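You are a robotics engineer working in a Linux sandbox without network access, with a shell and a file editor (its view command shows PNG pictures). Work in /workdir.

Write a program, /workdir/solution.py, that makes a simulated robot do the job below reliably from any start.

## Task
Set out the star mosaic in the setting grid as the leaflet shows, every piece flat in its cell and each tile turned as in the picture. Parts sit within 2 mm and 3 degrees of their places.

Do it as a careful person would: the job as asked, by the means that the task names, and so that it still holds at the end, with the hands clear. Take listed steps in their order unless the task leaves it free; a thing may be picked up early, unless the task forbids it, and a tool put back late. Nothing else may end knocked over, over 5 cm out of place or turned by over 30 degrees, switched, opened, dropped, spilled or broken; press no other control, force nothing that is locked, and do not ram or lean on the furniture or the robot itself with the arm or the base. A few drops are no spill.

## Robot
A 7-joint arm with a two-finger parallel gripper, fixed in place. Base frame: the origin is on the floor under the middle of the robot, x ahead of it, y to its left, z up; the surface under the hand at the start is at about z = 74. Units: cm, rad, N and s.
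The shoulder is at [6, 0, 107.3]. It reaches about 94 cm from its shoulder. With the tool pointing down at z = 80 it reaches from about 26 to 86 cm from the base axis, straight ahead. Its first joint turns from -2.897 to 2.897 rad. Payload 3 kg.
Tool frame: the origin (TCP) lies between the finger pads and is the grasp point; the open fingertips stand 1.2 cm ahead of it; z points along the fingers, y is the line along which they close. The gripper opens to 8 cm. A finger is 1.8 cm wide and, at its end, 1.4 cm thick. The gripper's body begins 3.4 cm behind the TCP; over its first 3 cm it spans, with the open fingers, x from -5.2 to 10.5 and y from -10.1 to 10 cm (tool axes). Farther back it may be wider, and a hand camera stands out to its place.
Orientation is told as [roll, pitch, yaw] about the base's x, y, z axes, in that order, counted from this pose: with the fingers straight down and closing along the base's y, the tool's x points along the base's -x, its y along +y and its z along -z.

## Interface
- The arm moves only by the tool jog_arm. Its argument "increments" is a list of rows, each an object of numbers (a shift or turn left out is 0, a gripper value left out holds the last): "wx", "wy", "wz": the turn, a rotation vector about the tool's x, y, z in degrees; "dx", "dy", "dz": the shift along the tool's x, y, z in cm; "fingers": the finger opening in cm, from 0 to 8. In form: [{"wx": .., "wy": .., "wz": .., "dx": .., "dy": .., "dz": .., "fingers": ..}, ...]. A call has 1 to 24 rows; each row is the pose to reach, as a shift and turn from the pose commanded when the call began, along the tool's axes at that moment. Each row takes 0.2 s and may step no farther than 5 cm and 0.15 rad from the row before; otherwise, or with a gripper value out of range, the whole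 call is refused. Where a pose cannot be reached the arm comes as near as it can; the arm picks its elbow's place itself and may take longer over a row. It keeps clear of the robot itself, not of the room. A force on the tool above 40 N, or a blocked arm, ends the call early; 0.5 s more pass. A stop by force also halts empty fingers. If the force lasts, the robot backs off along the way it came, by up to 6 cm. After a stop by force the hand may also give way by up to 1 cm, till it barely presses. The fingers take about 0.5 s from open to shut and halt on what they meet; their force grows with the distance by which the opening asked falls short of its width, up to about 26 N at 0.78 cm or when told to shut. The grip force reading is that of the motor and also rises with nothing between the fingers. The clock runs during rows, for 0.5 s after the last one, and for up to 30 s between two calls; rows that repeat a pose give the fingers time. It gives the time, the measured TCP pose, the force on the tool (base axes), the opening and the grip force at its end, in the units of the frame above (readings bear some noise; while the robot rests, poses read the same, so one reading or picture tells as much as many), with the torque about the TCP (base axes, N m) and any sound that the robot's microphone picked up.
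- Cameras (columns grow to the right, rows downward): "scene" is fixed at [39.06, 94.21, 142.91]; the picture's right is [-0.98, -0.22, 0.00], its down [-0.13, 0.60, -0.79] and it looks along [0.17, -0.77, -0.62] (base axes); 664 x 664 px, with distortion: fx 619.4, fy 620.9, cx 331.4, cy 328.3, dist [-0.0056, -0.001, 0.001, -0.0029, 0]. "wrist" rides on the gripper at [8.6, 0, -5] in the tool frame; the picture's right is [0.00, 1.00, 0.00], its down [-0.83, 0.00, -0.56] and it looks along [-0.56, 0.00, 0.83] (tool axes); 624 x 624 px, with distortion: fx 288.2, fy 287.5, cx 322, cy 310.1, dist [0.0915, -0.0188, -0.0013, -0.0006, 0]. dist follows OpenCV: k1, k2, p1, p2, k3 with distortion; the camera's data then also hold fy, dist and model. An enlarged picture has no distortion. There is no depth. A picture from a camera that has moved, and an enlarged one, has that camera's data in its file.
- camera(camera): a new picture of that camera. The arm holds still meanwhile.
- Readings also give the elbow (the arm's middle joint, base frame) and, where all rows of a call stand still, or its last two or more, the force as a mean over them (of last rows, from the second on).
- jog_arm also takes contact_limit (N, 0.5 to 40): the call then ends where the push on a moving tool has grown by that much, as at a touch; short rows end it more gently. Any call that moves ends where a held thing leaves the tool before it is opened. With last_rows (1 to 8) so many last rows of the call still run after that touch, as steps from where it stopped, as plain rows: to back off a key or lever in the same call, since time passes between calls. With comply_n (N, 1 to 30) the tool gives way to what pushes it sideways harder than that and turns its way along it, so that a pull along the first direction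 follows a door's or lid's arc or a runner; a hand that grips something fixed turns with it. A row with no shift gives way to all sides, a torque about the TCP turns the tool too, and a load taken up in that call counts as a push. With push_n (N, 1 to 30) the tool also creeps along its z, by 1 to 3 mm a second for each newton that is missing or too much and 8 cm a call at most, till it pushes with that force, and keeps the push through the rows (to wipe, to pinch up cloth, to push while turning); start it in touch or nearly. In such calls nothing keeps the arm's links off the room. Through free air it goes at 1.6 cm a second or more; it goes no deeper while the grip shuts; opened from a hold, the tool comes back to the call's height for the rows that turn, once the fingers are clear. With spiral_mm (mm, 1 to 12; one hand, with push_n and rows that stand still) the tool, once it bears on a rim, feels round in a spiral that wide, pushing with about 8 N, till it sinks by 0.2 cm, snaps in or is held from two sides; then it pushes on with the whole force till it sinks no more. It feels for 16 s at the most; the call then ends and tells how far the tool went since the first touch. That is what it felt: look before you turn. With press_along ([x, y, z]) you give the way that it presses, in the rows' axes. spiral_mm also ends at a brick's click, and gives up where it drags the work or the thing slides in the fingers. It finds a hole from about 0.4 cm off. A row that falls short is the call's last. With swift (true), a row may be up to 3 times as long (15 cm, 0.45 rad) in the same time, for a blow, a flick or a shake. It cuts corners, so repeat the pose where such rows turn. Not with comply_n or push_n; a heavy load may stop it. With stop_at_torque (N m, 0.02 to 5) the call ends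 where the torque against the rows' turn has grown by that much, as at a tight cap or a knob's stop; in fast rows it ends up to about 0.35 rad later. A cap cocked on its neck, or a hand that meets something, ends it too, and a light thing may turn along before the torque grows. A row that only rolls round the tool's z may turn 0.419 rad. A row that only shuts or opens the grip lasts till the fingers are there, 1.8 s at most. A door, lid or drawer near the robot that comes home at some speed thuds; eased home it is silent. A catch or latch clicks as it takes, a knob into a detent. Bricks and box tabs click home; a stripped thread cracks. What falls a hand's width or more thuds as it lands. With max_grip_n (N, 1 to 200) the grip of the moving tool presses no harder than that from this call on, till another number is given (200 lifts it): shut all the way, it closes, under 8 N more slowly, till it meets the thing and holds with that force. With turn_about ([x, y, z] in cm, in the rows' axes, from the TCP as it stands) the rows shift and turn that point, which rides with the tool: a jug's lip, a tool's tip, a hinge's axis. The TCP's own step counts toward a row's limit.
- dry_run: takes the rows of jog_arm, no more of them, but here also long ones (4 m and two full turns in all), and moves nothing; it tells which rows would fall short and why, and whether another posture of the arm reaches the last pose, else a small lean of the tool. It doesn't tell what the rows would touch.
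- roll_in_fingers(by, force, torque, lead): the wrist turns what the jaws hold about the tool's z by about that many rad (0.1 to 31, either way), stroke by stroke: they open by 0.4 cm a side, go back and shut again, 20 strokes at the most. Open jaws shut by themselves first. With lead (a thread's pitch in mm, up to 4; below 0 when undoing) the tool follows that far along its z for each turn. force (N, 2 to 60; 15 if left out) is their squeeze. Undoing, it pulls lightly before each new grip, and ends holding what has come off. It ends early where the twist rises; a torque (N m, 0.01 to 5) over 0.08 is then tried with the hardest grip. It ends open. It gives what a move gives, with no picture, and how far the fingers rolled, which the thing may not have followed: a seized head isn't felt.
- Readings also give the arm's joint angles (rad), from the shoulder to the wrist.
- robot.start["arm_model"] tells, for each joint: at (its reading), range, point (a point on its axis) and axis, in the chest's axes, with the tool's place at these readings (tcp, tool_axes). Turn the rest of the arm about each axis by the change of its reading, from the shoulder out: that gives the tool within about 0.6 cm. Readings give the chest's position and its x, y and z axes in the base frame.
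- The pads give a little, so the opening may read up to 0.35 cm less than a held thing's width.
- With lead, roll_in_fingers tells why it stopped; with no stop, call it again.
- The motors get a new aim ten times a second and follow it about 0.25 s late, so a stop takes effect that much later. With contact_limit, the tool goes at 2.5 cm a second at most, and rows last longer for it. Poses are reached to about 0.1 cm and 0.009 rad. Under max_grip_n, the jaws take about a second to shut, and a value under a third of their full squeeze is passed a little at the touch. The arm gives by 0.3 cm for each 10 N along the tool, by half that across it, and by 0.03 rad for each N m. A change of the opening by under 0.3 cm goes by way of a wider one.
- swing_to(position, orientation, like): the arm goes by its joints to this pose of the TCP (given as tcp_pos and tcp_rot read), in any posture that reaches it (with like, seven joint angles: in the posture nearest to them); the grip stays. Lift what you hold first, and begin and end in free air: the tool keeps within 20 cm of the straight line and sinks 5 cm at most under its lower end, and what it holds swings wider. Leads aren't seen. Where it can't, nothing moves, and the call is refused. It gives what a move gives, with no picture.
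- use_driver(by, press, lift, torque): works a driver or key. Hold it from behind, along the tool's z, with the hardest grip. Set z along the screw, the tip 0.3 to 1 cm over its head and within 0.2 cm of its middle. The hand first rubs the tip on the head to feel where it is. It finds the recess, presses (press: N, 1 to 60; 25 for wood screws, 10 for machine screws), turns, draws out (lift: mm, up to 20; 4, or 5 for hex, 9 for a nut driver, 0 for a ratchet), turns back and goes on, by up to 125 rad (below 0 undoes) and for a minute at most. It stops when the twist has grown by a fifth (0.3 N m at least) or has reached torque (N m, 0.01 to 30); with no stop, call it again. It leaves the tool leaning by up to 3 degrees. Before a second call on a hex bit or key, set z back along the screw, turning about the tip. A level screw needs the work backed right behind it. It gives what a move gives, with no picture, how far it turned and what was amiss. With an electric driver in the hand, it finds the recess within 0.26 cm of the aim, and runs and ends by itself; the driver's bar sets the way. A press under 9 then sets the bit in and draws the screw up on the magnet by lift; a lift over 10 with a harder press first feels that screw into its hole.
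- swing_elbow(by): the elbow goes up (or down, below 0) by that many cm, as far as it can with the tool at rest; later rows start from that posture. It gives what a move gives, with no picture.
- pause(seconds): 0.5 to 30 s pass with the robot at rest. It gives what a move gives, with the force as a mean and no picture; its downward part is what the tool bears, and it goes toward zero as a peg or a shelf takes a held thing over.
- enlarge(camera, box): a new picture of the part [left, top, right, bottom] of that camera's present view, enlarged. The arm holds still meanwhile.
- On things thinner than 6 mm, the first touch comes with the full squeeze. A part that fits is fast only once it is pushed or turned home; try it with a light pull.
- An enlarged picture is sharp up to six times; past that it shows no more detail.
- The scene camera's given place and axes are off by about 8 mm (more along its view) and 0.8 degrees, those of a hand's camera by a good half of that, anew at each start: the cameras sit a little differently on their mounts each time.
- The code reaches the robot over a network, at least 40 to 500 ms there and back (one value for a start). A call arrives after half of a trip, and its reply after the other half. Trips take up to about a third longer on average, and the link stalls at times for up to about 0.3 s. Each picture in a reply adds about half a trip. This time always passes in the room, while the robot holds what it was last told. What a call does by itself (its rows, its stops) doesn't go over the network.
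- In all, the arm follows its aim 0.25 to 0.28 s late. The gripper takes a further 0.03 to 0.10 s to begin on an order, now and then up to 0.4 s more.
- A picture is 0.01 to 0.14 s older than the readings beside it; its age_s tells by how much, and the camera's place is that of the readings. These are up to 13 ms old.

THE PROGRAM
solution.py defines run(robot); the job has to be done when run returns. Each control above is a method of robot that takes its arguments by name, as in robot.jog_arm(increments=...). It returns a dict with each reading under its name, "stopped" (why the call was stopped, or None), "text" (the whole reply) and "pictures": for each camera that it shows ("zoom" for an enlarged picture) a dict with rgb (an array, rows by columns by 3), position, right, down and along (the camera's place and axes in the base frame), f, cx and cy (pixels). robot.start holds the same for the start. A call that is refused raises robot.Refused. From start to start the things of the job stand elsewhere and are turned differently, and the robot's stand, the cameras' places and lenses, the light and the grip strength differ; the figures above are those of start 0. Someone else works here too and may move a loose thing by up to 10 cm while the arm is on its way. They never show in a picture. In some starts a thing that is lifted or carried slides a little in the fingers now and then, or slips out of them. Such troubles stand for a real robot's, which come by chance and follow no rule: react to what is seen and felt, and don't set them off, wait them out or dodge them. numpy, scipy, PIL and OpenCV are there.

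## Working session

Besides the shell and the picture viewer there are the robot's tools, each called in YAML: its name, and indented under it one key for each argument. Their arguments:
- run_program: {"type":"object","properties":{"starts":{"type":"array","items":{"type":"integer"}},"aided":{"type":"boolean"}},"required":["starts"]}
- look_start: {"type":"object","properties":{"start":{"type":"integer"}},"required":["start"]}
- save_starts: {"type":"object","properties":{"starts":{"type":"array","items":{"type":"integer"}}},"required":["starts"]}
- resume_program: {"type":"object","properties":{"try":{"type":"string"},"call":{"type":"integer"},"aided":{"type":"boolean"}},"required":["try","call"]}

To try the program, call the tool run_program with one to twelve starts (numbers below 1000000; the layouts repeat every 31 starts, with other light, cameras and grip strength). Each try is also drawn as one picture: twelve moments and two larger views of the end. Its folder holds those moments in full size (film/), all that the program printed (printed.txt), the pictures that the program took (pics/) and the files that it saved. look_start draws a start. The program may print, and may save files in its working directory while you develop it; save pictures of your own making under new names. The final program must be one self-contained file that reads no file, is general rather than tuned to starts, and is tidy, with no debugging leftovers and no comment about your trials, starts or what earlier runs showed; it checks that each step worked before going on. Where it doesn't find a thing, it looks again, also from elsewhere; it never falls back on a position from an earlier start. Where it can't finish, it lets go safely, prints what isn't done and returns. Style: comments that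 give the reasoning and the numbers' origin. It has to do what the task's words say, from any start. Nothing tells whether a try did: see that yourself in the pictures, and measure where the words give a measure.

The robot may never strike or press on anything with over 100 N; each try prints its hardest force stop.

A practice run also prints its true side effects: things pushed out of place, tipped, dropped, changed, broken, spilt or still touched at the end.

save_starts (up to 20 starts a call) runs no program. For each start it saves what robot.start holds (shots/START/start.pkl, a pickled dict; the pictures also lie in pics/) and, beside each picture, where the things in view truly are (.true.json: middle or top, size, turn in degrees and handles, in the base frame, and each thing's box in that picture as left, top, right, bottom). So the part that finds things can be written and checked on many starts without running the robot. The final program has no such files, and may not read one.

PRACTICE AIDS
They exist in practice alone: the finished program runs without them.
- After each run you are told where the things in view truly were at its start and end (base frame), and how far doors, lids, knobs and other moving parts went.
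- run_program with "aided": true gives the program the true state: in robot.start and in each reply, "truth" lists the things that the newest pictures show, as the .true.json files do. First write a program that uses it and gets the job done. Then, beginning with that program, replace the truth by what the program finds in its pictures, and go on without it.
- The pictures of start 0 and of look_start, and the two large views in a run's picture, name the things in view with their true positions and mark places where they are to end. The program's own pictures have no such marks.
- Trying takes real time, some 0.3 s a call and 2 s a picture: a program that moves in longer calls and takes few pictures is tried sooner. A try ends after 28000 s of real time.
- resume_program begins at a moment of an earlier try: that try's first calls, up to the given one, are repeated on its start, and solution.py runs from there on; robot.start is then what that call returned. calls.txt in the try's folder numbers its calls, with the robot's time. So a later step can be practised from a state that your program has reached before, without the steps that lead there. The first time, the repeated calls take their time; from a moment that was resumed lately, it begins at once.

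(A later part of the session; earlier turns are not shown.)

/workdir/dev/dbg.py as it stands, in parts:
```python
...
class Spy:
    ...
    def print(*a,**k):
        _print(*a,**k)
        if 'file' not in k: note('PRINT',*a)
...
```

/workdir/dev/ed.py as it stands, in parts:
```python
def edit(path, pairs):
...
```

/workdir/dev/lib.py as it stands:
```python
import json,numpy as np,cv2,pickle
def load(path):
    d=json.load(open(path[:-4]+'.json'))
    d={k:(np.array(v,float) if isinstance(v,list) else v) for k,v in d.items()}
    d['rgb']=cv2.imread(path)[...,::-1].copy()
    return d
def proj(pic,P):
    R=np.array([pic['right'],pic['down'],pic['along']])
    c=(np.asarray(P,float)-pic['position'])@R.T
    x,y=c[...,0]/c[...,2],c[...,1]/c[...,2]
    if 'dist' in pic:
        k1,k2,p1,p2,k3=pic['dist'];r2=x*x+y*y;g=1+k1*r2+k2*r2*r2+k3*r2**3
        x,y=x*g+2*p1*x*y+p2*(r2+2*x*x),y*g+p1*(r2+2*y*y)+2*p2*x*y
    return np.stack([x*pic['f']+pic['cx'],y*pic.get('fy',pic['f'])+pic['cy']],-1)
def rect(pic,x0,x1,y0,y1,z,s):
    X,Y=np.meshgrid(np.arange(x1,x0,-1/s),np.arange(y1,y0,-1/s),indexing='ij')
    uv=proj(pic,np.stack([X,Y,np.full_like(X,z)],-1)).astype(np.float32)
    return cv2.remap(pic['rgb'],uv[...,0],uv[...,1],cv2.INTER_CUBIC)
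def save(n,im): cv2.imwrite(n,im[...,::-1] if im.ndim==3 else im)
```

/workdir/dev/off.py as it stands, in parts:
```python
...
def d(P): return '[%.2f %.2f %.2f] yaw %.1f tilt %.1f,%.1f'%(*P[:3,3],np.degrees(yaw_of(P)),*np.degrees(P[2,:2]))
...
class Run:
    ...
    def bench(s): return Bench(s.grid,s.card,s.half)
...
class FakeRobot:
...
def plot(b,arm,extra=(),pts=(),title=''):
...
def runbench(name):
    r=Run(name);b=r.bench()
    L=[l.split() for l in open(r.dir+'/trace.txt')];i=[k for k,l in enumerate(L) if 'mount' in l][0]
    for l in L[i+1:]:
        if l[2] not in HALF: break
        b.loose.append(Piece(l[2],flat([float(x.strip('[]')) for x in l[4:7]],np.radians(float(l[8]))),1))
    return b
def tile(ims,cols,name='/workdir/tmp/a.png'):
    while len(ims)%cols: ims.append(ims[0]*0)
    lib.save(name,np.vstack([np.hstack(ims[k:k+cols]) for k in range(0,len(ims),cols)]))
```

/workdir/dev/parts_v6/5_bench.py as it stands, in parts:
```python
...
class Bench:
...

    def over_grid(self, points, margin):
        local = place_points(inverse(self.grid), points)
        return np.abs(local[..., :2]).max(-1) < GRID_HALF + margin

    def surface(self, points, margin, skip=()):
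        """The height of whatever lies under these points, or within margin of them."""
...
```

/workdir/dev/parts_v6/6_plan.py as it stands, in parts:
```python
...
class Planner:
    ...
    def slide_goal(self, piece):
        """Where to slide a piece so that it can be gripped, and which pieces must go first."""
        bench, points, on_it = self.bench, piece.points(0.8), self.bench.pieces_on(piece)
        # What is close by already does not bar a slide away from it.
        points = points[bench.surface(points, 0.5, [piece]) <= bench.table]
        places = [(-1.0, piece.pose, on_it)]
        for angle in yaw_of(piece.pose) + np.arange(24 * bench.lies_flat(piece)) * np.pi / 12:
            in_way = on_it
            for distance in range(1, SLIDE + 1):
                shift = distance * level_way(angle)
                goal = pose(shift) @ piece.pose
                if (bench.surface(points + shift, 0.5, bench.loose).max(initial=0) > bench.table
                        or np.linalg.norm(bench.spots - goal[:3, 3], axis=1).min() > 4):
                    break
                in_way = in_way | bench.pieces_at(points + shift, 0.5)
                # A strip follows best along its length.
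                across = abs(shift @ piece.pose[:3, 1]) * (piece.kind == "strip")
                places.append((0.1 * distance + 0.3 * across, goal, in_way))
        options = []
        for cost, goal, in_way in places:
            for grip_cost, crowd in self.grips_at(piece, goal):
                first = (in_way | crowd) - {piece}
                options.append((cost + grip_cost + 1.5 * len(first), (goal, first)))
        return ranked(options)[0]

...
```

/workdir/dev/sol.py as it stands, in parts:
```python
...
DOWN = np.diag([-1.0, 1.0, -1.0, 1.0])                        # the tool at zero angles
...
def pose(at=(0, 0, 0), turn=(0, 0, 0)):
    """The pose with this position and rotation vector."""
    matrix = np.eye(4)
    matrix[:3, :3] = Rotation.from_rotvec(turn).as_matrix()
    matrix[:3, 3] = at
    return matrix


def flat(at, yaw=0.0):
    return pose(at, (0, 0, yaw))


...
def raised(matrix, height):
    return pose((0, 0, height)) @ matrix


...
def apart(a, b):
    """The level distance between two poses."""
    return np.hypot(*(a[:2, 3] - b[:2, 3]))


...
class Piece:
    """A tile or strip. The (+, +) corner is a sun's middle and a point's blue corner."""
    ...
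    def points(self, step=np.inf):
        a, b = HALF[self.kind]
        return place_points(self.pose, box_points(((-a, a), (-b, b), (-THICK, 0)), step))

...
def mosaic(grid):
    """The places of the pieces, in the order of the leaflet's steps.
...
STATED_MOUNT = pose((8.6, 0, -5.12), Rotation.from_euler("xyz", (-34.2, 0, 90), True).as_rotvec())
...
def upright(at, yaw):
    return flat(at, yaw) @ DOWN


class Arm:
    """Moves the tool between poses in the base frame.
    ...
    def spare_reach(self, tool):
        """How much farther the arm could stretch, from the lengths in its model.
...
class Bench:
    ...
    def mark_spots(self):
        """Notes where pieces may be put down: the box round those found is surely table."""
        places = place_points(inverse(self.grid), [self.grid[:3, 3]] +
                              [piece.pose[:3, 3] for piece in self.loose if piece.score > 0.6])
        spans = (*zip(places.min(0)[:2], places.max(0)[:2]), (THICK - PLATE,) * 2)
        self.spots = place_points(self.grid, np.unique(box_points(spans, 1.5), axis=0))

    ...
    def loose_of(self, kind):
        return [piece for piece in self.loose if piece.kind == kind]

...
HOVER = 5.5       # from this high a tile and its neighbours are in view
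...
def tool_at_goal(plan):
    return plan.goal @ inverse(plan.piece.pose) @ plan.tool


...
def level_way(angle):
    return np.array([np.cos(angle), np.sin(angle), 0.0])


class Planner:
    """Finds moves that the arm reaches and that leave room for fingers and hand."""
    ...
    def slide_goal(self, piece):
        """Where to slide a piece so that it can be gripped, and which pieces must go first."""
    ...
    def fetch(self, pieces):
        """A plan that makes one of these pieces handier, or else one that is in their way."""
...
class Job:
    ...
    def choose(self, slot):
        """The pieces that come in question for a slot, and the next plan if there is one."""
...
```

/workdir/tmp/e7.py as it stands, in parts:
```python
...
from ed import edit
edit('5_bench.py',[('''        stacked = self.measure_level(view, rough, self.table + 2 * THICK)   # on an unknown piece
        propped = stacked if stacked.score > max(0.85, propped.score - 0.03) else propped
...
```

View /workdir/tmp/a.png

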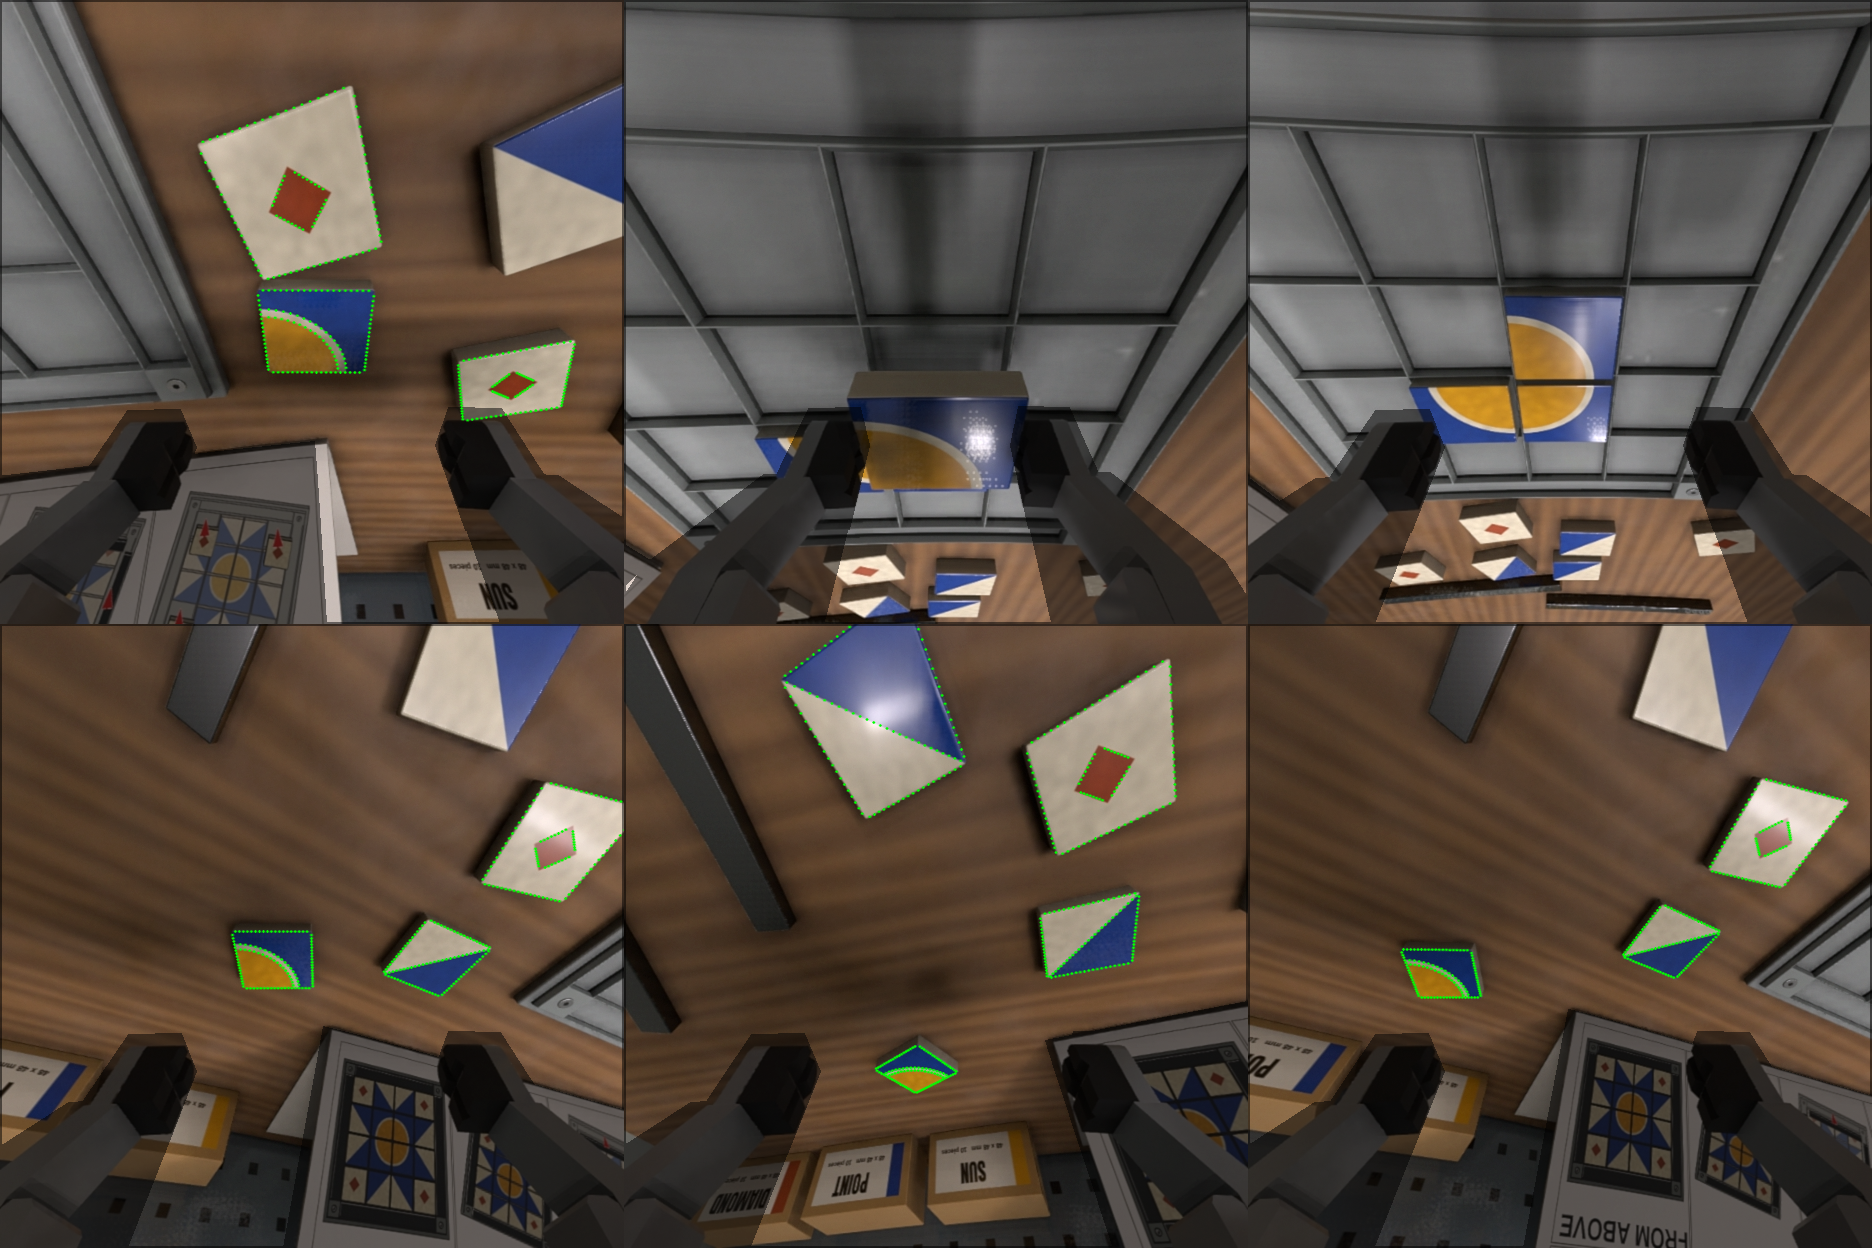

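```bash
cd /workdir; cat > tmp/far.py <<'E'
import sys;sys.path.insert(0,'/workdir/dev')
from off import *
b=runbench('023_start49');b.mark_spots()
print('spots',b.spots.min(0),b.spots.max(0))
arm=Arm(FakeRobot());arm.aim=upright((78,-18,84),0.3)
pl=Planner(arm,b,STATED_MOUNT)
sun=min(b.loose_of('sun'),key=lambda p:apart(p.pose,flat((86,-20,0))))
for x,y in [(90.9,-24.5),(92,-24.5),(93,-24.5),(94,-24.5),(93,-17),(94,-17),(95,-17),(96,-17),(88,-30),(88,-36),(40,-20),(36,-25),(60,-42),(60,64)]:
    sun.pose=flat((x,y,75.03),np.radians(-64))
    g,first=pl.slide_goal(sun);p=pl.fetch([sun])
    print((x,y),'dist %.1f'%np.linalg.norm(sun.pose[:3,3]-arm.shoulder),'goal',d(g),len(first),p and (p.deed,p.piece.kind,d(p.tool@DOWN),'spare %.1f'%arm.spare_reach(p.tool)))
E
python tmp/far.py
```

```text
spots [ 43.965 -35.693  75.03 ] [85.516 50.653 75.03 ]
(90.9, -24.5) dist 94.1 goal [90.90 -24.50 75.03] yaw -64.0 tilt -0.0,0.0 0 None
(92, -24.5) dist 95.1 goal [92.00 -24.50 75.03] yaw -64.0 tilt -0.0,0.0 0 None
(93, -24.5) dist 96.0 goal [93.00 -24.50 75.03] yaw -64.0 tilt -0.0,0.0 0 None
(94, -24.5) dist 96.9 goal [94.00 -24.50 75.03] yaw -64.0 tilt -0.0,0.0 0 None
(93, -17) dist 94.3 goal [93.00 -17.00 75.03] yaw -64.0 tilt -0.0,0.0 0 None
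(94, -17) dist 95.3 goal [94.00 -17.00 75.03] yaw -64.0 tilt -0.0,0.0 0 None
(95, -17) dist 96.2 goal [95.00 -17.00 75.03] yaw -64.0 tilt -0.0,0.0 0 None
(96, -17) dist 97.1 goal [96.00 -17.00 75.03] yaw -64.0 tilt -0.0,0.0 0 None
(88, -30) dist 93.1 goal [78.88 -23.85 75.03] yaw -64.0 tilt 0.0,0.0 0 ('slide', 'sun', '[86.57 -30.43 76.56] yaw 163.3 tilt -32.3,1.9', 'spare 1.7')
(88, -36) dist 95.2 goal [77.22 -28.73 75.03] yaw -64.0 tilt 0.0,0.0 1 ('carry', 'strip', '[65.78 -25.87 75.63] yaw -10.8 tilt 0.0,0.0', 'spare 14.0')
(40, -20) dist 51.0 goal [40.00 -20.00 75.03] yaw -64.0 tilt -0.0,0.0 0 ('carry', 'sun', '[40.00 -20.00 75.63] yaw 26.0 tilt 0.0,0.0', 'spare 38.9')
(36, -25) dist 50.7 goal [36.00 -25.00 75.03] yaw -64.0 tilt -0.0,0.0 0 ('carry', 'sun', '[36.00 -25.00 75.63] yaw 26.0 tilt 0.0,0.0', 'spare 39.2')
(60, -42) dist 75.6 goal [60.00 -42.00 75.03] yaw -64.0 tilt -0.0,0.0 0 ('carry', 'sun', '[60.00 -42.00 75.63] yaw 26.0 tilt 0.0,0.0', 'spare 10.8')
(60, 64) dist 89.7 goal [60.00 64.00 75.03] yaw -64.0 tilt -0.0,0.0 0 None
```

```bash
cd /workdir; python - <<'E'
import sys;sys.path.insert(0,'/workdir/dev')
from ed import edit
edit('6_plan.py',[
('''                if (bench.surface(points + shift, 0.5, bench.loose).max(initial=0) > bench.table
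                        or np.linalg.norm(bench.spots - goal[:3, 3], axis=1).min() > 4):
                    break
''','''                # It stays near the known part of the table, or at least heads for it.
                if (bench.surface(points + shift, 0.5, bench.loose).max(initial=0) > bench.table
                        or bench.off_spots(goal) > max(4, bench.off_spots(piece.pose) - distance / 2)):
                    break
'''),
])
edit('5_bench.py',[
('''    def over_grid(self, points, margin):
''','''    def off_spots(self, where):
        return np.linalg.norm(self.spots - where[:3, 3], axis=1).min()

    def over_grid(self, points, margin):
'''),
])
E
dev/build.sh; python tmp/far.py; ls tmp/*.py | tr '\n' ' '; grep -l "fetch\|choose" tmp/*.py dev/*.py
```

```text
spots [ 43.965 -35.693  75.03 ] [85.516 50.653 75.03 ]
(90.9, -24.5) dist 94.1 goal [79.55 -20.59 75.03] yaw -64.0 tilt 0.0,0.0 0 ('slide', 'sun', '[89.31 -25.22 76.57] yaw 167.3 tilt -36.8,2.2', 'spare 1.3')
(92, -24.5) dist 95.1 goal [79.71 -20.27 75.03] yaw -64.0 tilt 0.0,0.0 0 ('slide', 'sun', '[90.41 -25.22 76.57] yaw 167.4 tilt -36.8,2.2', 'spare 0.3')
(93, -24.5) dist 96.0 goal [80.71 -20.27 75.03] yaw -64.0 tilt 0.0,0.0 0 None
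(94, -24.5) dist 96.9 goal [81.71 -20.27 75.03] yaw -64.0 tilt 0.0,0.0 0 None
(93, -17) dist 94.3 goal [80.24 -19.48 75.03] yaw -64.0 tilt 0.0,0.0 0 ('slide', 'sun', '[91.48 -17.85 76.57] yaw 172.3 tilt -36.8,2.2', 'spare 1.1')
(94, -17) dist 95.3 goal [81.24 -19.48 75.03] yaw -64.0 tilt 0.0,0.0 0 ('slide', 'sun', '[92.33 -17.83 76.56] yaw 172.4 tilt -41.0,2.4', 'spare 0.5')
(95, -17) dist 96.2 goal [82.24 -19.48 75.03] yaw -64.0 tilt 0.0,0.0 0 None
(96, -17) dist 97.1 goal [83.24 -19.48 75.03] yaw -64.0 tilt 0.0,0.0 0 None
(88, -30) dist 93.1 goal [78.88 -23.85 75.03] yaw -64.0 tilt 0.0,0.0 0 ('slide', 'sun', '[86.57 -30.43 76.56] yaw 163.3 tilt -32.3,1.9', 'spare 1.7')
(88, -36) dist 95.2 goal [77.22 -28.73 75.03] yaw -64.0 tilt 0.0,0.0 1 ('carry', 'strip', '[65.78 -25.87 75.63] yaw -10.8 tilt 0.0,0.0', 'spare 14.0')
(40, -20) dist 51.0 goal [40.00 -20.00 75.03] yaw -64.0 tilt -0.0,0.0 0 ('carry', 'sun', '[40.00 -20.00 75.63] yaw 26.0 tilt 0.0,0.0', 'spare 38.9')
(36, -25) dist 50.7 goal [36.00 -25.00 75.03] yaw -64.0 tilt -0.0,0.0 0 ('carry', 'sun', '[36.00 -25.00 75.63] yaw 26.0 tilt 0.0,0.0', 'spare 39.2')
(60, -42) dist 75.6 goal [60.00 -42.00 75.03] yaw -64.0 tilt -0.0,0.0 0 ('carry', 'sun', '[60.00 -42.00 75.63] yaw 26.0 tilt 0.0,0.0', 'spare 10.8')
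(60, 64) dist 89.7 goal [54.72 59.41 75.03] yaw -64.0 tilt 0.0,0.0 0 ('slide', 'sun', '[59.49 63.39 76.44] yaw 49.9 tilt 16.9,0.0', 'spare 1.6')
tmp/c1.py tmp/c2.py tmp/c3.py tmp/c4.py tmp/d1.py tmp/e.py tmp/e1.py tmp/e2.py tmp/e3.py tmp/e4.py tmp/e5.py tmp/e6.py tmp/e7.py tmp/f1.py tmp/f2.py tmp/fa.py tmp/far.py tmp/g1.py tmp/g2.py tmp/g3.py tmp/h1.py tmp/h2.py tmp/h3.py tmp/h4.py tmp/i1.py tmp/i2.py tmp/j1.py tmp/j2.py tmp/j3.py tmp/k1.py tmp/k10.py tmp/k11.py tmp/k2.py tmp/k3.py tmp/k4.py tmp/k5.py tmp/k6.py tmp/k7.py tmp/k8.py tmp/k9.py tmp/mont.py tmp/p1.py tmp/p2.py tmp/p3.py tmp/reg.py tmp/s.py tmp/sol_v5.py tmp/st1.py tmp/st2.py tmp/st3.py tmp/t.py tmp/tr.py tmp/z.py tmp/z2.py tmp/far.py
tmp/p2.py
tmp/sol_v5.py
dev/sol.py
dev/x1.py
```

```bash
cd /workdir; cat tmp/p2.py; python - <<'E'
# displacements by the other person, from the logs: pieces on the table that moved between looks with no handling
import sys;sys.path.insert(0,'/workdir/dev')
from off import *
out=[]
for dd in sorted(glob.glob('runs/0*')):
    try: log=pickle.load(open(dd+'/log.pkl','rb'))
    except Exception: continue
    prev={};handled=-99;
    last={}
    for e in log:
        if e[0]=='call' and e[1]=='camera' and e[3].get('truth'):
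            tr=e[3]['truth'];th=tr['things'] if isinstance(tr,dict) else tr
    if dd.endswith('023_start49'): print(type(tr), th[:2])
E
```

```text
import sys;sys.path.insert(0,'/workdir/dev')
from off import *
def sim(b,name):
    j=Job(FakeRobot());j.bench=b;b.mark_spots();j.planner=Planner(j.arm,b);j.slots=mosaic(b.grid);out=[];ims=[];tmax=0
    for s in j.slots:
        if not any(p.kind==s.kind for p in b.loose): continue
        for k in range(16):
            t=time.time()
            try: p=j.choose(s)[1]
            except Trouble as e: out.append('FAIL '+str(e));ims.append(plot(b,j.arm,title=name+' FAIL'));print(name,*out,sep='\n   ');return ims
            tmax=max(tmax,time.time()-t)
            j.arm.aim=raised(tool_at_goal(p),HOVER)
            if p.deed=='set': b.loose.remove(p.piece);b.seated[s.name]=Piece(s.kind,s.pose);break
            out.append('%s: %s %s (%.0f,%.0f)->(%.0f,%.0f) lean %.2f turn %.1f sp %.1f room %.1f'%(s.kind,p.deed,p.piece.kind,*p.piece.pose[:2,3],*p.goal[:2,3],tilt_of(p.tool),j.arm.wrist_turn(p.tool),j.arm.spare_reach(p.tool),b.room([p.tool],BODY,.3)[0]))
            ims.append(plot(b,j.arm,[Piece(p.piece.kind,p.goal)],[place_points(p.tool,BODY)],name+' '+p.deed))
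            p.piece.pose=p.goal
        else: out.append('FAIL loop')
    print(name,'%.1fs'%tmax,*out,sep='\n   ');return ims
if __name__=='__main__':
  ims=[]
  for n in sys.argv[1:]: ims+=sim(runbench(n) if '_' in n else layout(int(n)),n)
  tile(ims[:8],2)
<class 'list'> [{'name': 'sun mosaic tile', 'centre': [70.8, 12.6, 75.3], 'size': [4.8, 4.8, 1.0], 'yaw': 0.0, 'tilt': 0, 'foot_top_z': [74.8, 75.8]}, {'name': 'point mosaic tile', 'centre': [47.5, -6.2, 74.5], 'size': [4.8, 4.8, 1.0], 'yaw': 90.0, 'tilt': 0, 'foot_top_z': [74.0, 75.0]}]
```

```bash
cd /workdir; cat > tmp/mc.py <<'E'
import os;os.environ['OMP_NUM_THREADS']='1';os.environ['OPENBLAS_NUM_THREADS']='1'
import sys;sys.path.insert(0,'/workdir/dev')
from off import *
names={}
for f in sorted(glob.glob('runs/0[12]*/trace.txt')):
    n=f.split('/')[1];k=int(n.split('start')[1])%31
    if int(n[:3])>=14:
        try:
            if len(runbench(n).loose)==20: names[k]=n
        except Exception: pass
def displace(b,arm,p,rng):
    for _ in range(50):
        g=pose(rng.uniform(3,10)*level_way(rng.uniform(0,6.3)))@p.pose@flat((0,0,0),rng.uniform(-.4,.4))
        q=Piece(p.kind,g)
        if b.surface(q.points(0.5),0.1,[p]).max()<=b.table and np.linalg.norm(g[:3,3]-arm.shoulder)<94.8:
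            p.pose=g;return True
def sim(seed):
    rng=np.random.default_rng(seed);name=names[rng.choice(list(names))];b=runbench(name)
    j=Job(FakeRobot());j.bench=b;b.mark_spots();j.planner=Planner(j.arm,b,STATED_MOUNT);j.slots=mosaic(b.grid);out=[];nd=0;most=0
    for s in j.slots:
        moved=rng.random()>0.3
        for k in range(16):
            p=j.choose(s)[1]
            if not p:
                print(seed,name,'FAIL',s.name,[d(q.pose) for q in b.loose_of(s.kind)],*out[-4:],sep='\n   ',flush=True)
                lib.save('tmp/mc_%d.png'%seed,plot(b,j.arm,title=str(seed)));pickle.dump((b,j.arm.aim,s),open('tmp/mc_%d.pkl'%seed,'wb'));return nd,most
            j.arm.aim=raised(p.tool,HOVER)
            if not moved and rng.random()<0.6:
                moved=True;nd+=bool(displace(b,j.arm,p.piece,rng));out.append('moved %s to %s'%(p.piece.kind,d(p.piece.pose)));continue
            j.arm.aim=raised(tool_at_goal(p),HOVER)
            if p.deed=='set': b.loose.remove(p.piece);b.seated[s.name]=Piece(s.kind,s.pose);most=max(most,k);break
            out.append('%s: %s %s (%.0f,%.0f)->(%.0f,%.0f)'%(s.kind,p.deed,p.piece.kind,*p.piece.pose[:2,3],*p.goal[:2,3]))
            p.piece.pose=p.goal
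        else:
            print(seed,name,'LOOP',s.name,*out[-6:],sep='\n   ',flush=True);lib.save('tmp/mc_%d.png'%seed,plot(b,j.arm,title=str(seed)));pickle.dump((b,j.arm.aim,s),open('tmp/mc_%d.pkl'%seed,'wb'));return nd,most
    return nd,most
if __name__=='__main__':
    t=time.time();r=[]
    for seed in range(int(sys.argv[1]),int(sys.argv[2])):
        r.append(sim(seed))
        if time.time()-t>520: break
    print(len(names),'layouts',len(r),'sims, displacements',sum(x for x,_ in r),'most steps',np.bincount([m for _,m in r]))
E
python tmp/mc.py 0 100 > tmp/mc0.txt 2>&1 & python tmp/mc.py 100 200 > tmp/mc1.txt 2>&1; wait; cat tmp/mc0.txt tmp/mc1.txt | cut -c1-200
```

```text
20 layouts 19 sims, displacements 70 most steps [0 3 9 4 3]
20 layouts 21 sims, displacements 88 most steps [ 0  2 13  5  1]
```

```bash
cd /workdir; cat > tmp/mc2.py <<'E'
import sys;sys.path.insert(0,'/workdir/tmp')
from mc import *
def sim(seed):
    rng=np.random.default_rng(seed);name=names[rng.choice(list(names))];b=runbench(name)
    j=Job(FakeRobot());j.bench=b;b.mark_spots();j.planner=Planner(j.arm,b,STATED_MOUNT);j.slots=mosaic(b.grid);out=[]
    k=rng.choice([3,3,11,15,19]);s=j.slots[k]
    far=lambda p:np.linalg.norm(p.pose[:3,3]-j.arm.shoulder)
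    c=sorted(b.loose_of(s.kind),key=lambda p:-far(p)+rng.normal()*8);p=c[0]
    for t in j.slots[:k]:
        b.seated[t.name]=Piece(t.kind,t.pose);b.loose.remove([q for q in b.loose_of(t.kind) if q is not p][0])
    home=p.pose
    for _ in range(200):
        p.pose=home;displace(b,j.arm,p,rng)
        if far(p)>88 or b.surface(p.points(0.5),1.2,[p]).max()>b.table: break
    out.append('%s from %s to %s'%(p.kind,d(home),d(p.pose)));j.arm.aim=upright((*(home[:2,3]*0.9),84),0.2)
    for k in range(16):
        p=j.choose(s)[1]
        if not p: break
        j.arm.aim=raised(tool_at_goal(p),HOVER)
        if p.deed=='set': return k
        out.append('%s: %s %s (%.0f,%.0f)->(%.0f,%.0f)'%(s.kind,p.deed,p.piece.kind,*p.piece.pose[:2,3],*p.goal[:2,3]))
        p.piece.pose=p.goal
    print(seed,name,'LOOP' if p else 'FAIL',*out[:5],sep='\n   ',flush=True);lib.save('tmp/mc_%d.png'%seed,plot(b,j.arm,title=str(seed)));pickle.dump((b,j.arm.aim,s),open('tmp/mc_%d.pkl'%seed,'wb'));return 16
if __name__=='__main__':
    t=time.time();r=[]
    for seed in (range(int(sys.argv[1]),int(sys.argv[2])) if sys.argv[1]!='-' else map(int,sys.argv[2:])):
        r.append(sim(seed))
        if time.time()-t>500: break
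    print(len(r),'sims; steps',np.bincount(r))
E
python tmp/mc2.py 1000 2000 > tmp/mc0.txt 2>&1 & python tmp/mc2.py 2000 3000 > tmp/mc1.txt 2>&1; wait; cat tmp/mc0.txt tmp/mc1.txt | cut -c1-200
```

```text
1091
   023_start78
   FAIL
   sun from [83.12 28.47 75.03] yaw -95.5 tilt -0.0,0.0 to [83.87 24.85 75.03] yaw -72.8 tilt 0.0,0.0
1092
   023_start107
   FAIL
   sun from [80.93 30.37 75.04] yaw -64.5 tilt -0.0,0.0 to [83.28 25.19 75.04] yaw -49.9 tilt 0.0,0.0
1124
   021_start95
   FAIL
   sun from [80.85 28.99 75.04] yaw -89.4 tilt -0.0,0.0 to [84.69 23.88 75.04] yaw -78.6 tilt 0.0,0.0
   sun: slide sun (85,24)->(85,22)
133 sims; steps [26 79 20  5  0  0  0  0  0  0  0  0  0  0  0  0  3]
2009
   022_start96
   FAIL
   sun from [81.15 28.59 75.04] yaw -94.2 tilt -0.0,0.0 to [84.78 21.91 75.04] yaw -86.8 tilt 0.0,0.0
2026
   021_start95
   FAIL
   sun from [80.85 28.99 75.04] yaw -89.4 tilt -0.0,0.0 to [83.96 23.16 75.04] yaw -91.8 tilt 0.0,0.0
2029
   022_start100
   FAIL
   diamond from [74.39 28.23 75.05] yaw 8.1 tilt 0.0,0.0 to [83.00 25.91 75.05] yaw 26.4 tilt 0.0,0.0
2086
   022_start103
   FAIL
   sun from [81.86 30.82 75.05] yaw -91.8 tilt -0.0,0.0 to [84.56 22.59 75.05] yaw -70.9 tilt 0.0,0.0
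143 sims; steps [35 81 21  2  0  0  0  0  0  0  0  0  0  0  0  0  4]
```

```bash
cd /workdir; python - <<'E'
import sys;sys.path.insert(0,'/workdir/dev')
from off import *
ims=[cv2.imread('tmp/mc_%d.png'%s)[...,::-1][30:330,100:500] for s in (1091,1092,1124,2009,2026,2029)]
tile([cv2.resize(i,None,fx=1.5,fy=1.5) for i in ims],3)
E
```

```text
(no output)
```

View /workdir/tmp/a.png

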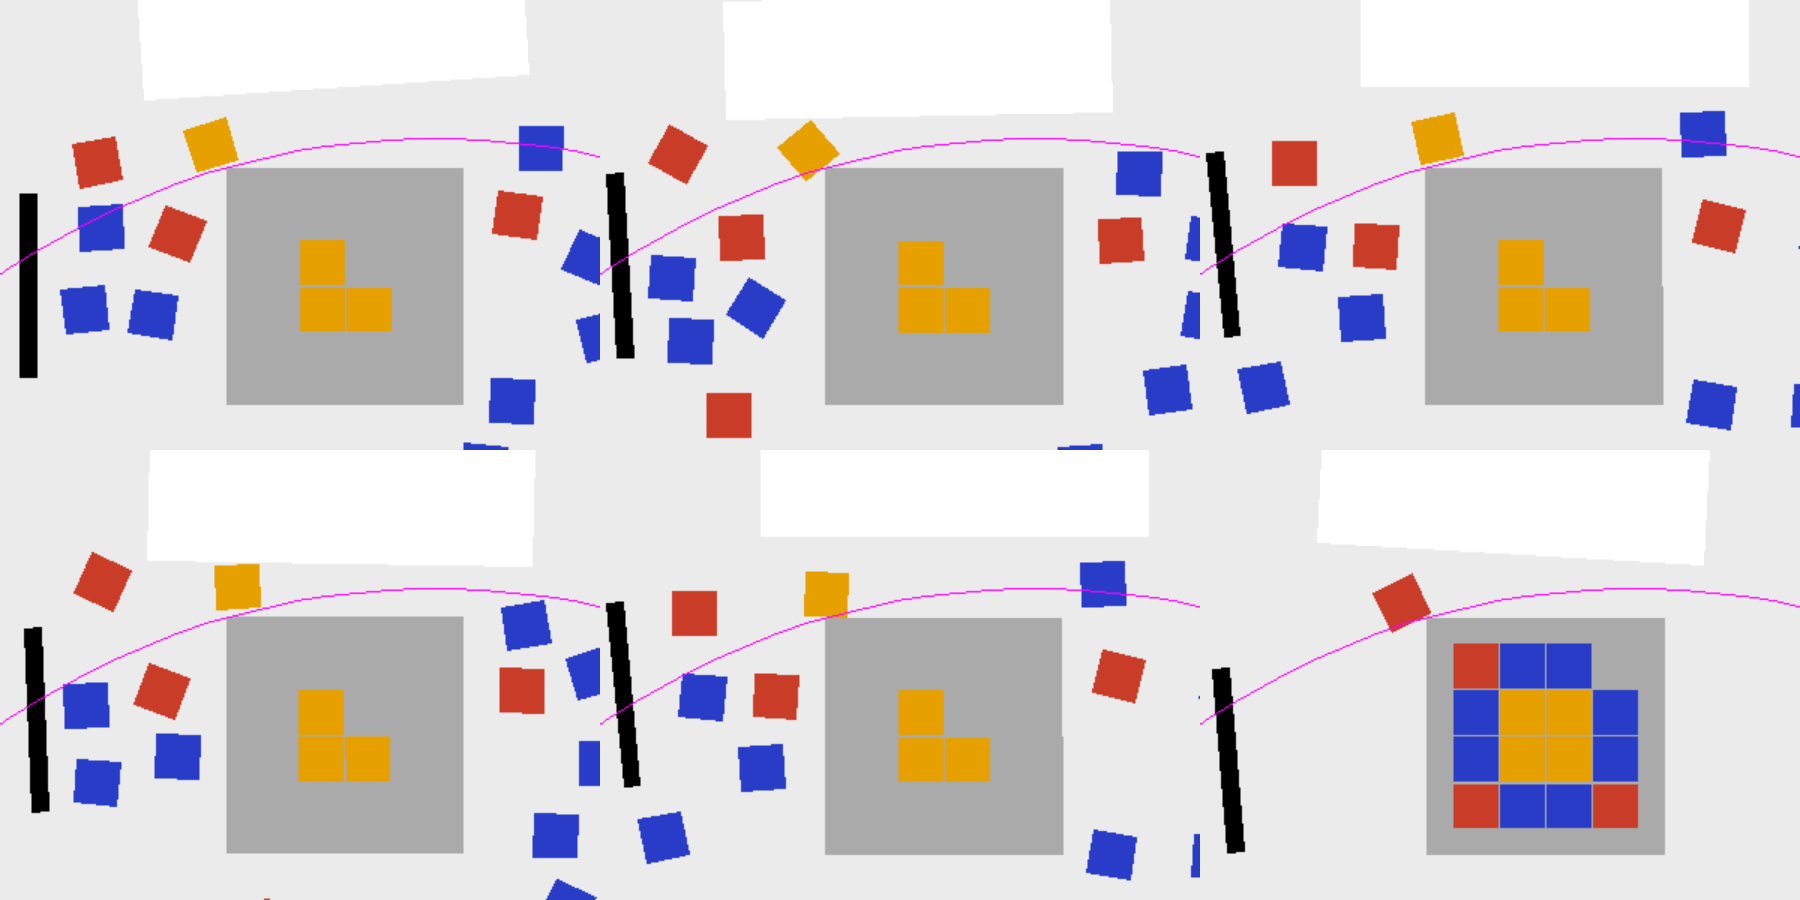

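```bash
cd /workdir && ls && wc -l dev/parts/* && cat dev/parts/6_plan.py
```

```text
dev
pics
runs
shots
solution.py
start0
tmp
trace.txt
  171 dev/parts/1_base.py
  229 dev/parts/2_view.py
  282 dev/parts/3_pieces.py
  148 dev/parts/4_arm.py
  204 dev/parts/5_bench.py
  247 dev/parts/6_plan.py
  535 dev/parts/7_job.py
 1816 total
# ---------------------------------------------------------------- choosing grasps

# The hand meets a piece at the pose tool, its fingers open to gap, and takes it to the pose
# goal. The deed is to "set" it in its slot, or to "carry" or "slide" it to a handier spot.
Plan = namedtuple("Plan", "deed piece tool gap goal")

HOVER = 5.5       # from this high a tile and its neighbours are in view
PRESS_GAP = 0.5   # nearly shut: the fingertips press as one without squeezing each other
# How deep the fingertips grip. Resting on the neighbours they then hold a piece level with
# the ribs' tops. The lesser depth gets hold of a piece that sits between ribs.
PINCHES = (0.6, 0.38)


def width_of(piece):
    return 2 * HALF[piece.kind][1]


def quarters_of(piece):
    return (0, 2) if piece.kind == "strip" else range(4)


def grasp_pose(piece, quarter, offset, depth):
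    """The tool across a piece. The hand camera is on the side of negative offsets."""
    return piece.pose @ flat((0, 0, 0), quarter * np.pi / 2) @ upright((offset, 0, TIP - depth), 0)


def tool_at_goal(plan):
    return plan.goal @ inverse(plan.piece.pose) @ plan.tool


def ranked(entries):
    """The items of (cost, item) pairs, cheapest first."""
    return [item for _, item in sorted(entries, key=lambda entry: entry[0])]


def pressing_pose(piece, way, lean, yaw):
    """The tool leaning this way, its lowest fingertip edge on the near side of a piece's top."""
    tool = pose(turn=lean * level_way(way - np.pi / 2)) @ upright((0, 0, 0), yaw)
    tips = place_points(tool, fingertips(PRESS_GAP))
    lowest = tips[tips[:, 2] < tips[:, 2].min() + 0.05].mean(0)
    # The spot is 1.1 inside a tile's edge, and on a strip's middle line.
    near = -level_way(way) @ piece.pose[:3, :3] * ((3, 0, 0) if piece.kind == "strip" else 1.3)
    return pose(place_points(piece.pose, near) - lowest) @ tool


def level_way(angle):
    return np.array([np.cos(angle), np.sin(angle), 0.0])


class Planner:
    """Finds moves that the arm reaches and that leave room for fingers and hand."""

    def __init__(self, arm, bench, camera):
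        self.arm, self.bench = arm, bench
        # A strip is held with one end right under the camera: only there is that end's outline
        # sharp, and 0.8 farther out it would leave the picture.
        self.strip_offset = camera[0, 3] + 0.1 - HALF["strip"][0]

    def hand_cost(self, tool, skip=()):
        """Infinite where the hand can't be; more than 0 where its body comes near something."""
        room = self.bench.room([tool], BODY, 0.3, skip)[0] if self.arm.reaches(tool) else -1
        return np.inf if room < 0 else max(0.0, 2 - room)

    def way_cost(self, start, end):
        turn = self.arm.wrist_turn(start) - self.arm.wrist_turn(end)
        return 0.03 * apart(start, end) + 0.5 * abs(turn)

    def spare_over(self, where):
        return self.arm.spare_reach(upright(raised(where, TIP)[:3, 3], 0))

    def lookout(self, piece):
        """An upright pose that shows a piece whole; a strip from the side, with both its ends.

        Glare may hide a piece, so each doubt brings another side and a greater height.
        """
        lack = max(0.0, 2 - self.spare_over(piece.pose))
        height = HOVER + 3 * (piece.kind == "strip") + 2 * piece.doubts + lack
        at = piece.pose[:3, 3] - lack * level_way(self.arm.bearing(piece.pose)) + (0, 0, height)
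        options = []
        for quarter, rise in itertools.product(quarters_of(piece), (0, 4, 8)):
            tool = raised(upright(at, yaw_of(piece.pose) + (quarter + 1) * np.pi / 2), rise)
            way = self.way_cost(self.arm.aim, tool)
            # The camera looks ahead, to a piece beyond reach, where the hand isn't turned.
            cost = rise + lack * (1 - np.cos(self.arm.wrist_turn(tool))) / 2
            cost += self.hand_cost(tool) + (abs(way - 1) if piece.doubts else way)
            options.append((cost, tool))
        return ranked(options)[0]

    def grasps(self, piece, offsets):
        """All workable grasps at these offsets from a piece's middle, as (cost, tool, gap)."""
        if self.bench.pieces_on(piece):
            return
        for quarter, offset, depth in itertools.product(quarters_of(piece), offsets, PINCHES):
            tool = grasp_pose(piece, quarter, offset, depth)
            cost = self.hand_cost(tool) + 2 * self.way_cost(self.arm.aim, tool)
            if np.isinf(cost) or not self.arm.reaches(raised(tool, HOVER)):
                continue
            # After each failure another side of the piece is favoured.
            cost += piece.failures * (3 + 2 * ((quarter + piece.failures) % 2))
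            cost += 2 * abs(offset) / HALF[piece.kind][0] - 15 * depth
            for play, margin, tight in ((1.2, 0.3, 0), (0.8, 0.15, 2), (0.5, 0.05, 6)):
                gap = width_of(piece) + play
                if self.bench.room([tool], fingertips(gap), margin, [piece])[0] > 0.04:
                    yield cost + tight, tool, gap
                    break

    def direct(self, pieces, slot):
        """The best plan that takes one of these pieces straight to a slot, or None."""
        plans = []
        for piece in pieces:
            grasps = self.grasps(piece, (self.strip_offset if piece.kind == "strip" else 0.0,))
            for (cost, tool, gap), turn in itertools.product(grasps, SAME_TURNS[slot.kind]):
                plan = Plan("set", piece, tool, gap, slot.pose @ flat((0, 0, 0), turn * np.pi / 2))
                end = tool_at_goal(plan)
                # With no neighbour under the fingers the piece goes right down.
                held_up = self.bench.room([end], fingertips(width_of(piece)), 0, [piece])[0] < -0.2
                cost += self.hand_cost(end, [piece]) + self.way_cost(tool, end) + 1.5 * held_up
                if np.isfinite(cost):
                    plans.append((cost, plan))
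        return next(iter(ranked(plans)), None)

    def first_passable(self, plans, lift):
        """The first of these plans whose way the robot itself finds within reach, or None."""
        for plan in itertools.islice(plans, 12):
            end = tool_at_goal(plan)
            if self.arm.can_pass([raised(plan.tool, HOVER), plan.tool, raised(end, lift), end]):
                return plan
        return None

    def carry(self, pieces):
        """The best plan that carries one of these pieces to a handier spot, or None."""
        grasps = []
        for piece in pieces:
            # The whole width of the fingers stays on the piece.
            offsets = np.linspace(-1, 1, 7) * (HALF[piece.kind][0] - 1.0)
            for cost, tool, gap in self.grasps(piece, offsets):
                grasps.append((cost, (piece, tool, gap)))
        plans = (Plan("carry", piece, tool, gap, goal) for piece, tool, gap in ranked(grasps)[:12]
                 for goal in self.goals(piece, tool))
        return self.first_passable(plans, 3)

    def goals(self, piece, tool):
        """The best few spots, with finger room all round, for a piece that is held like this."""
        bench, held, goals = self.bench, inverse(piece.pose) @ tool, []
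        for turn in (0.0, -0.4, 0.4, -0.8, 0.8, -1.57, 1.57):
            yaw = yaw_of(piece.pose) + turn
            patch = Piece(piece.kind, flat((0, 0, 0), yaw)).points(2.0)
            covered = bench.surface(bench.spots[:, None] + patch, 2.6, [piece]) > bench.table
            for spot in bench.spots[~covered.any(1)]:
                goal = flat(spot, yaw)
                spare = self.spare_over(goal)
                if spare > 2 and apart(goal, piece.pose) > 3:
                    # The outer 12 cm of the reach are kept free for pieces that are slid in.
                    cost = self.way_cost(tool, goal @ held) + abs(turn) + 0.3 * max(0, 12 - spare)
                    goals.append((cost, goal))
        fitting = (goal for goal in ranked(goals) if self.hand_cost(goal @ held, [piece]) < np.inf)
        return itertools.islice(fitting, 0, 12, 4)

    def grips_at(self, piece, where):
        """For each grip of a piece lying here: its cost and the loose pieces in its way."""
        bench, tips = self.bench, fingertips(width_of(piece) + 1.2)
        lack = 2 * max(0.0, 2.5 - self.spare_over(where))
        yield lack + 8, set()   # no grip at all, as yet
        for quarter in quarters_of(piece):
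            tool = grasp_pose(Piece(piece.kind, where), quarter, 0, PINCHES[1])
            if self.arm.reaches(tool) and bench.room([tool], tips, 0.3, bench.loose)[0] > 0:
                crowd = bench.pieces_at(place_points(tool, tips), 0.6)
                yield lack + self.hand_cost(tool, bench.loose), crowd

    def slide_goal(self, piece):
        """Where to slide a piece so that it can be gripped, and which pieces must go first."""
        bench, points, on_it = self.bench, piece.points(0.8), self.bench.pieces_on(piece)
        # What is close by already does not bar a slide away from it.
        points = points[bench.surface(points, 0.5, [piece]) <= bench.table]
        places = [(-1.0, piece.pose, on_it)]
        for angle in yaw_of(piece.pose) + np.arange(24 * bench.lies_flat(piece)) * np.pi / 12:
            in_way = on_it
            for distance in range(1, SLIDE + 1):
                shift = distance * level_way(angle)
                goal = pose(shift) @ piece.pose
                # It stays near the known part of the table, or at least heads for it.
                if (bench.surface(points + shift, 0.5, bench.loose).max(initial=0) > bench.table
                        or bench.off_spots(goal) > max(4, bench.off_spots(piece.pose) - distance / 2)):
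                    break
                in_way = in_way | bench.pieces_at(points + shift, 0.5)
                # A strip follows best along its length.
                across = abs(shift @ piece.pose[:3, 1]) * (piece.kind == "strip")
                places.append((0.1 * distance + 0.3 * across, goal, in_way))
        options = []
        for cost, goal, in_way in places:
            for grip_cost, crowd in self.grips_at(piece, goal):
                first = (in_way | crowd) - {piece}
                options.append((cost + grip_cost + 1.5 * len(first), (goal, first)))
        return ranked(options)[0]

    def fetch(self, pieces):
        """A plan that makes one of these pieces handier, or else one that is in their way."""
        considered = set()
        while pieces:
            goals = {piece: self.slide_goal(piece) for piece in pieces}
            free = [(piece, goal) for piece, (goal, first) in goals.items()
                    if not first and goal is not piece.pose]
            plan = self.slide(free) or self.carry(pieces)
            if plan:
                return plan
            considered.update(pieces)
            pieces = [piece for piece in self.bench.loose if piece not in considered
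                      and any(piece in first for _, first in goals.values())]
        return None

    def slide(self, moves):
        """The best plan that slides one of these pieces to its goal, or None.

        Fingertips that press on its top take a piece along, however the hand is turned,
        and a hand that leans outwards reaches 10 cm farther than an upright one.
        """
        # Beyond a lean of 0.8 the arm's wrist would come within 3 cm of the pieces.
        leans, asides = np.arange(0, 0.81, 0.1), (0, -0.3, 0.3, -0.6, 0.6)
        turns, plans = np.arange(-1.6, 3.3, 0.4), []
        for (piece, goal), lean, aside, turn in itertools.product(moves, leans, asides, turns):
            bearing = self.arm.bearing(piece.pose)
            tool = pressing_pose(piece, bearing + aside, lean, bearing + turn)
            plan = Plan("slide", piece, tool, PRESS_GAP, goal)
            cost = (2 * self.way_cost(self.arm.aim, tool) + 3 * lean + abs(aside)
                    + 2 * max(0, 1.5 - self.arm.spare_reach(tool))
                    + piece.failures * (3 + np.sin(2 * turn + 2 * piece.failures)))
            for station in (tool, tool_at_goal(plan), raised(tool, HOVER)):
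                cost += self.hand_cost(station) if np.isfinite(cost) else 0
            if np.isfinite(cost):
                plans.append((cost, plan))
        return self.first_passable(ranked(plans), 0)

    def route(self, end, points, step):
        """Poses to end that keep points of the tool clear, drawing back or up if need be."""
        start, routes = self.arm.aim, []
        needed = min(0.8, *self.bench.room([start, end], points, 0.5)) - 0.05
        for back, up in ((0, 0), (0, 1.2), (3, 0), (7, 0), (7, 2), (12, 2), (12, 6), (18, 12)):
            shift = pose(-back * self.bench.grid[:3, 0] + (0, 0, up))
            stations = [start, shift @ start, shift @ end, end] if back or up else [start, end]
            poses = [p for a, b in zip(stations, stations[1:]) for p in self.arm.glide(a, b, step)]
            room = self.bench.room(poses, points, 0.5).min()
            if room >= needed:
                return poses
            routes.append((-room, poses))
        return ranked(routes)[0]
```

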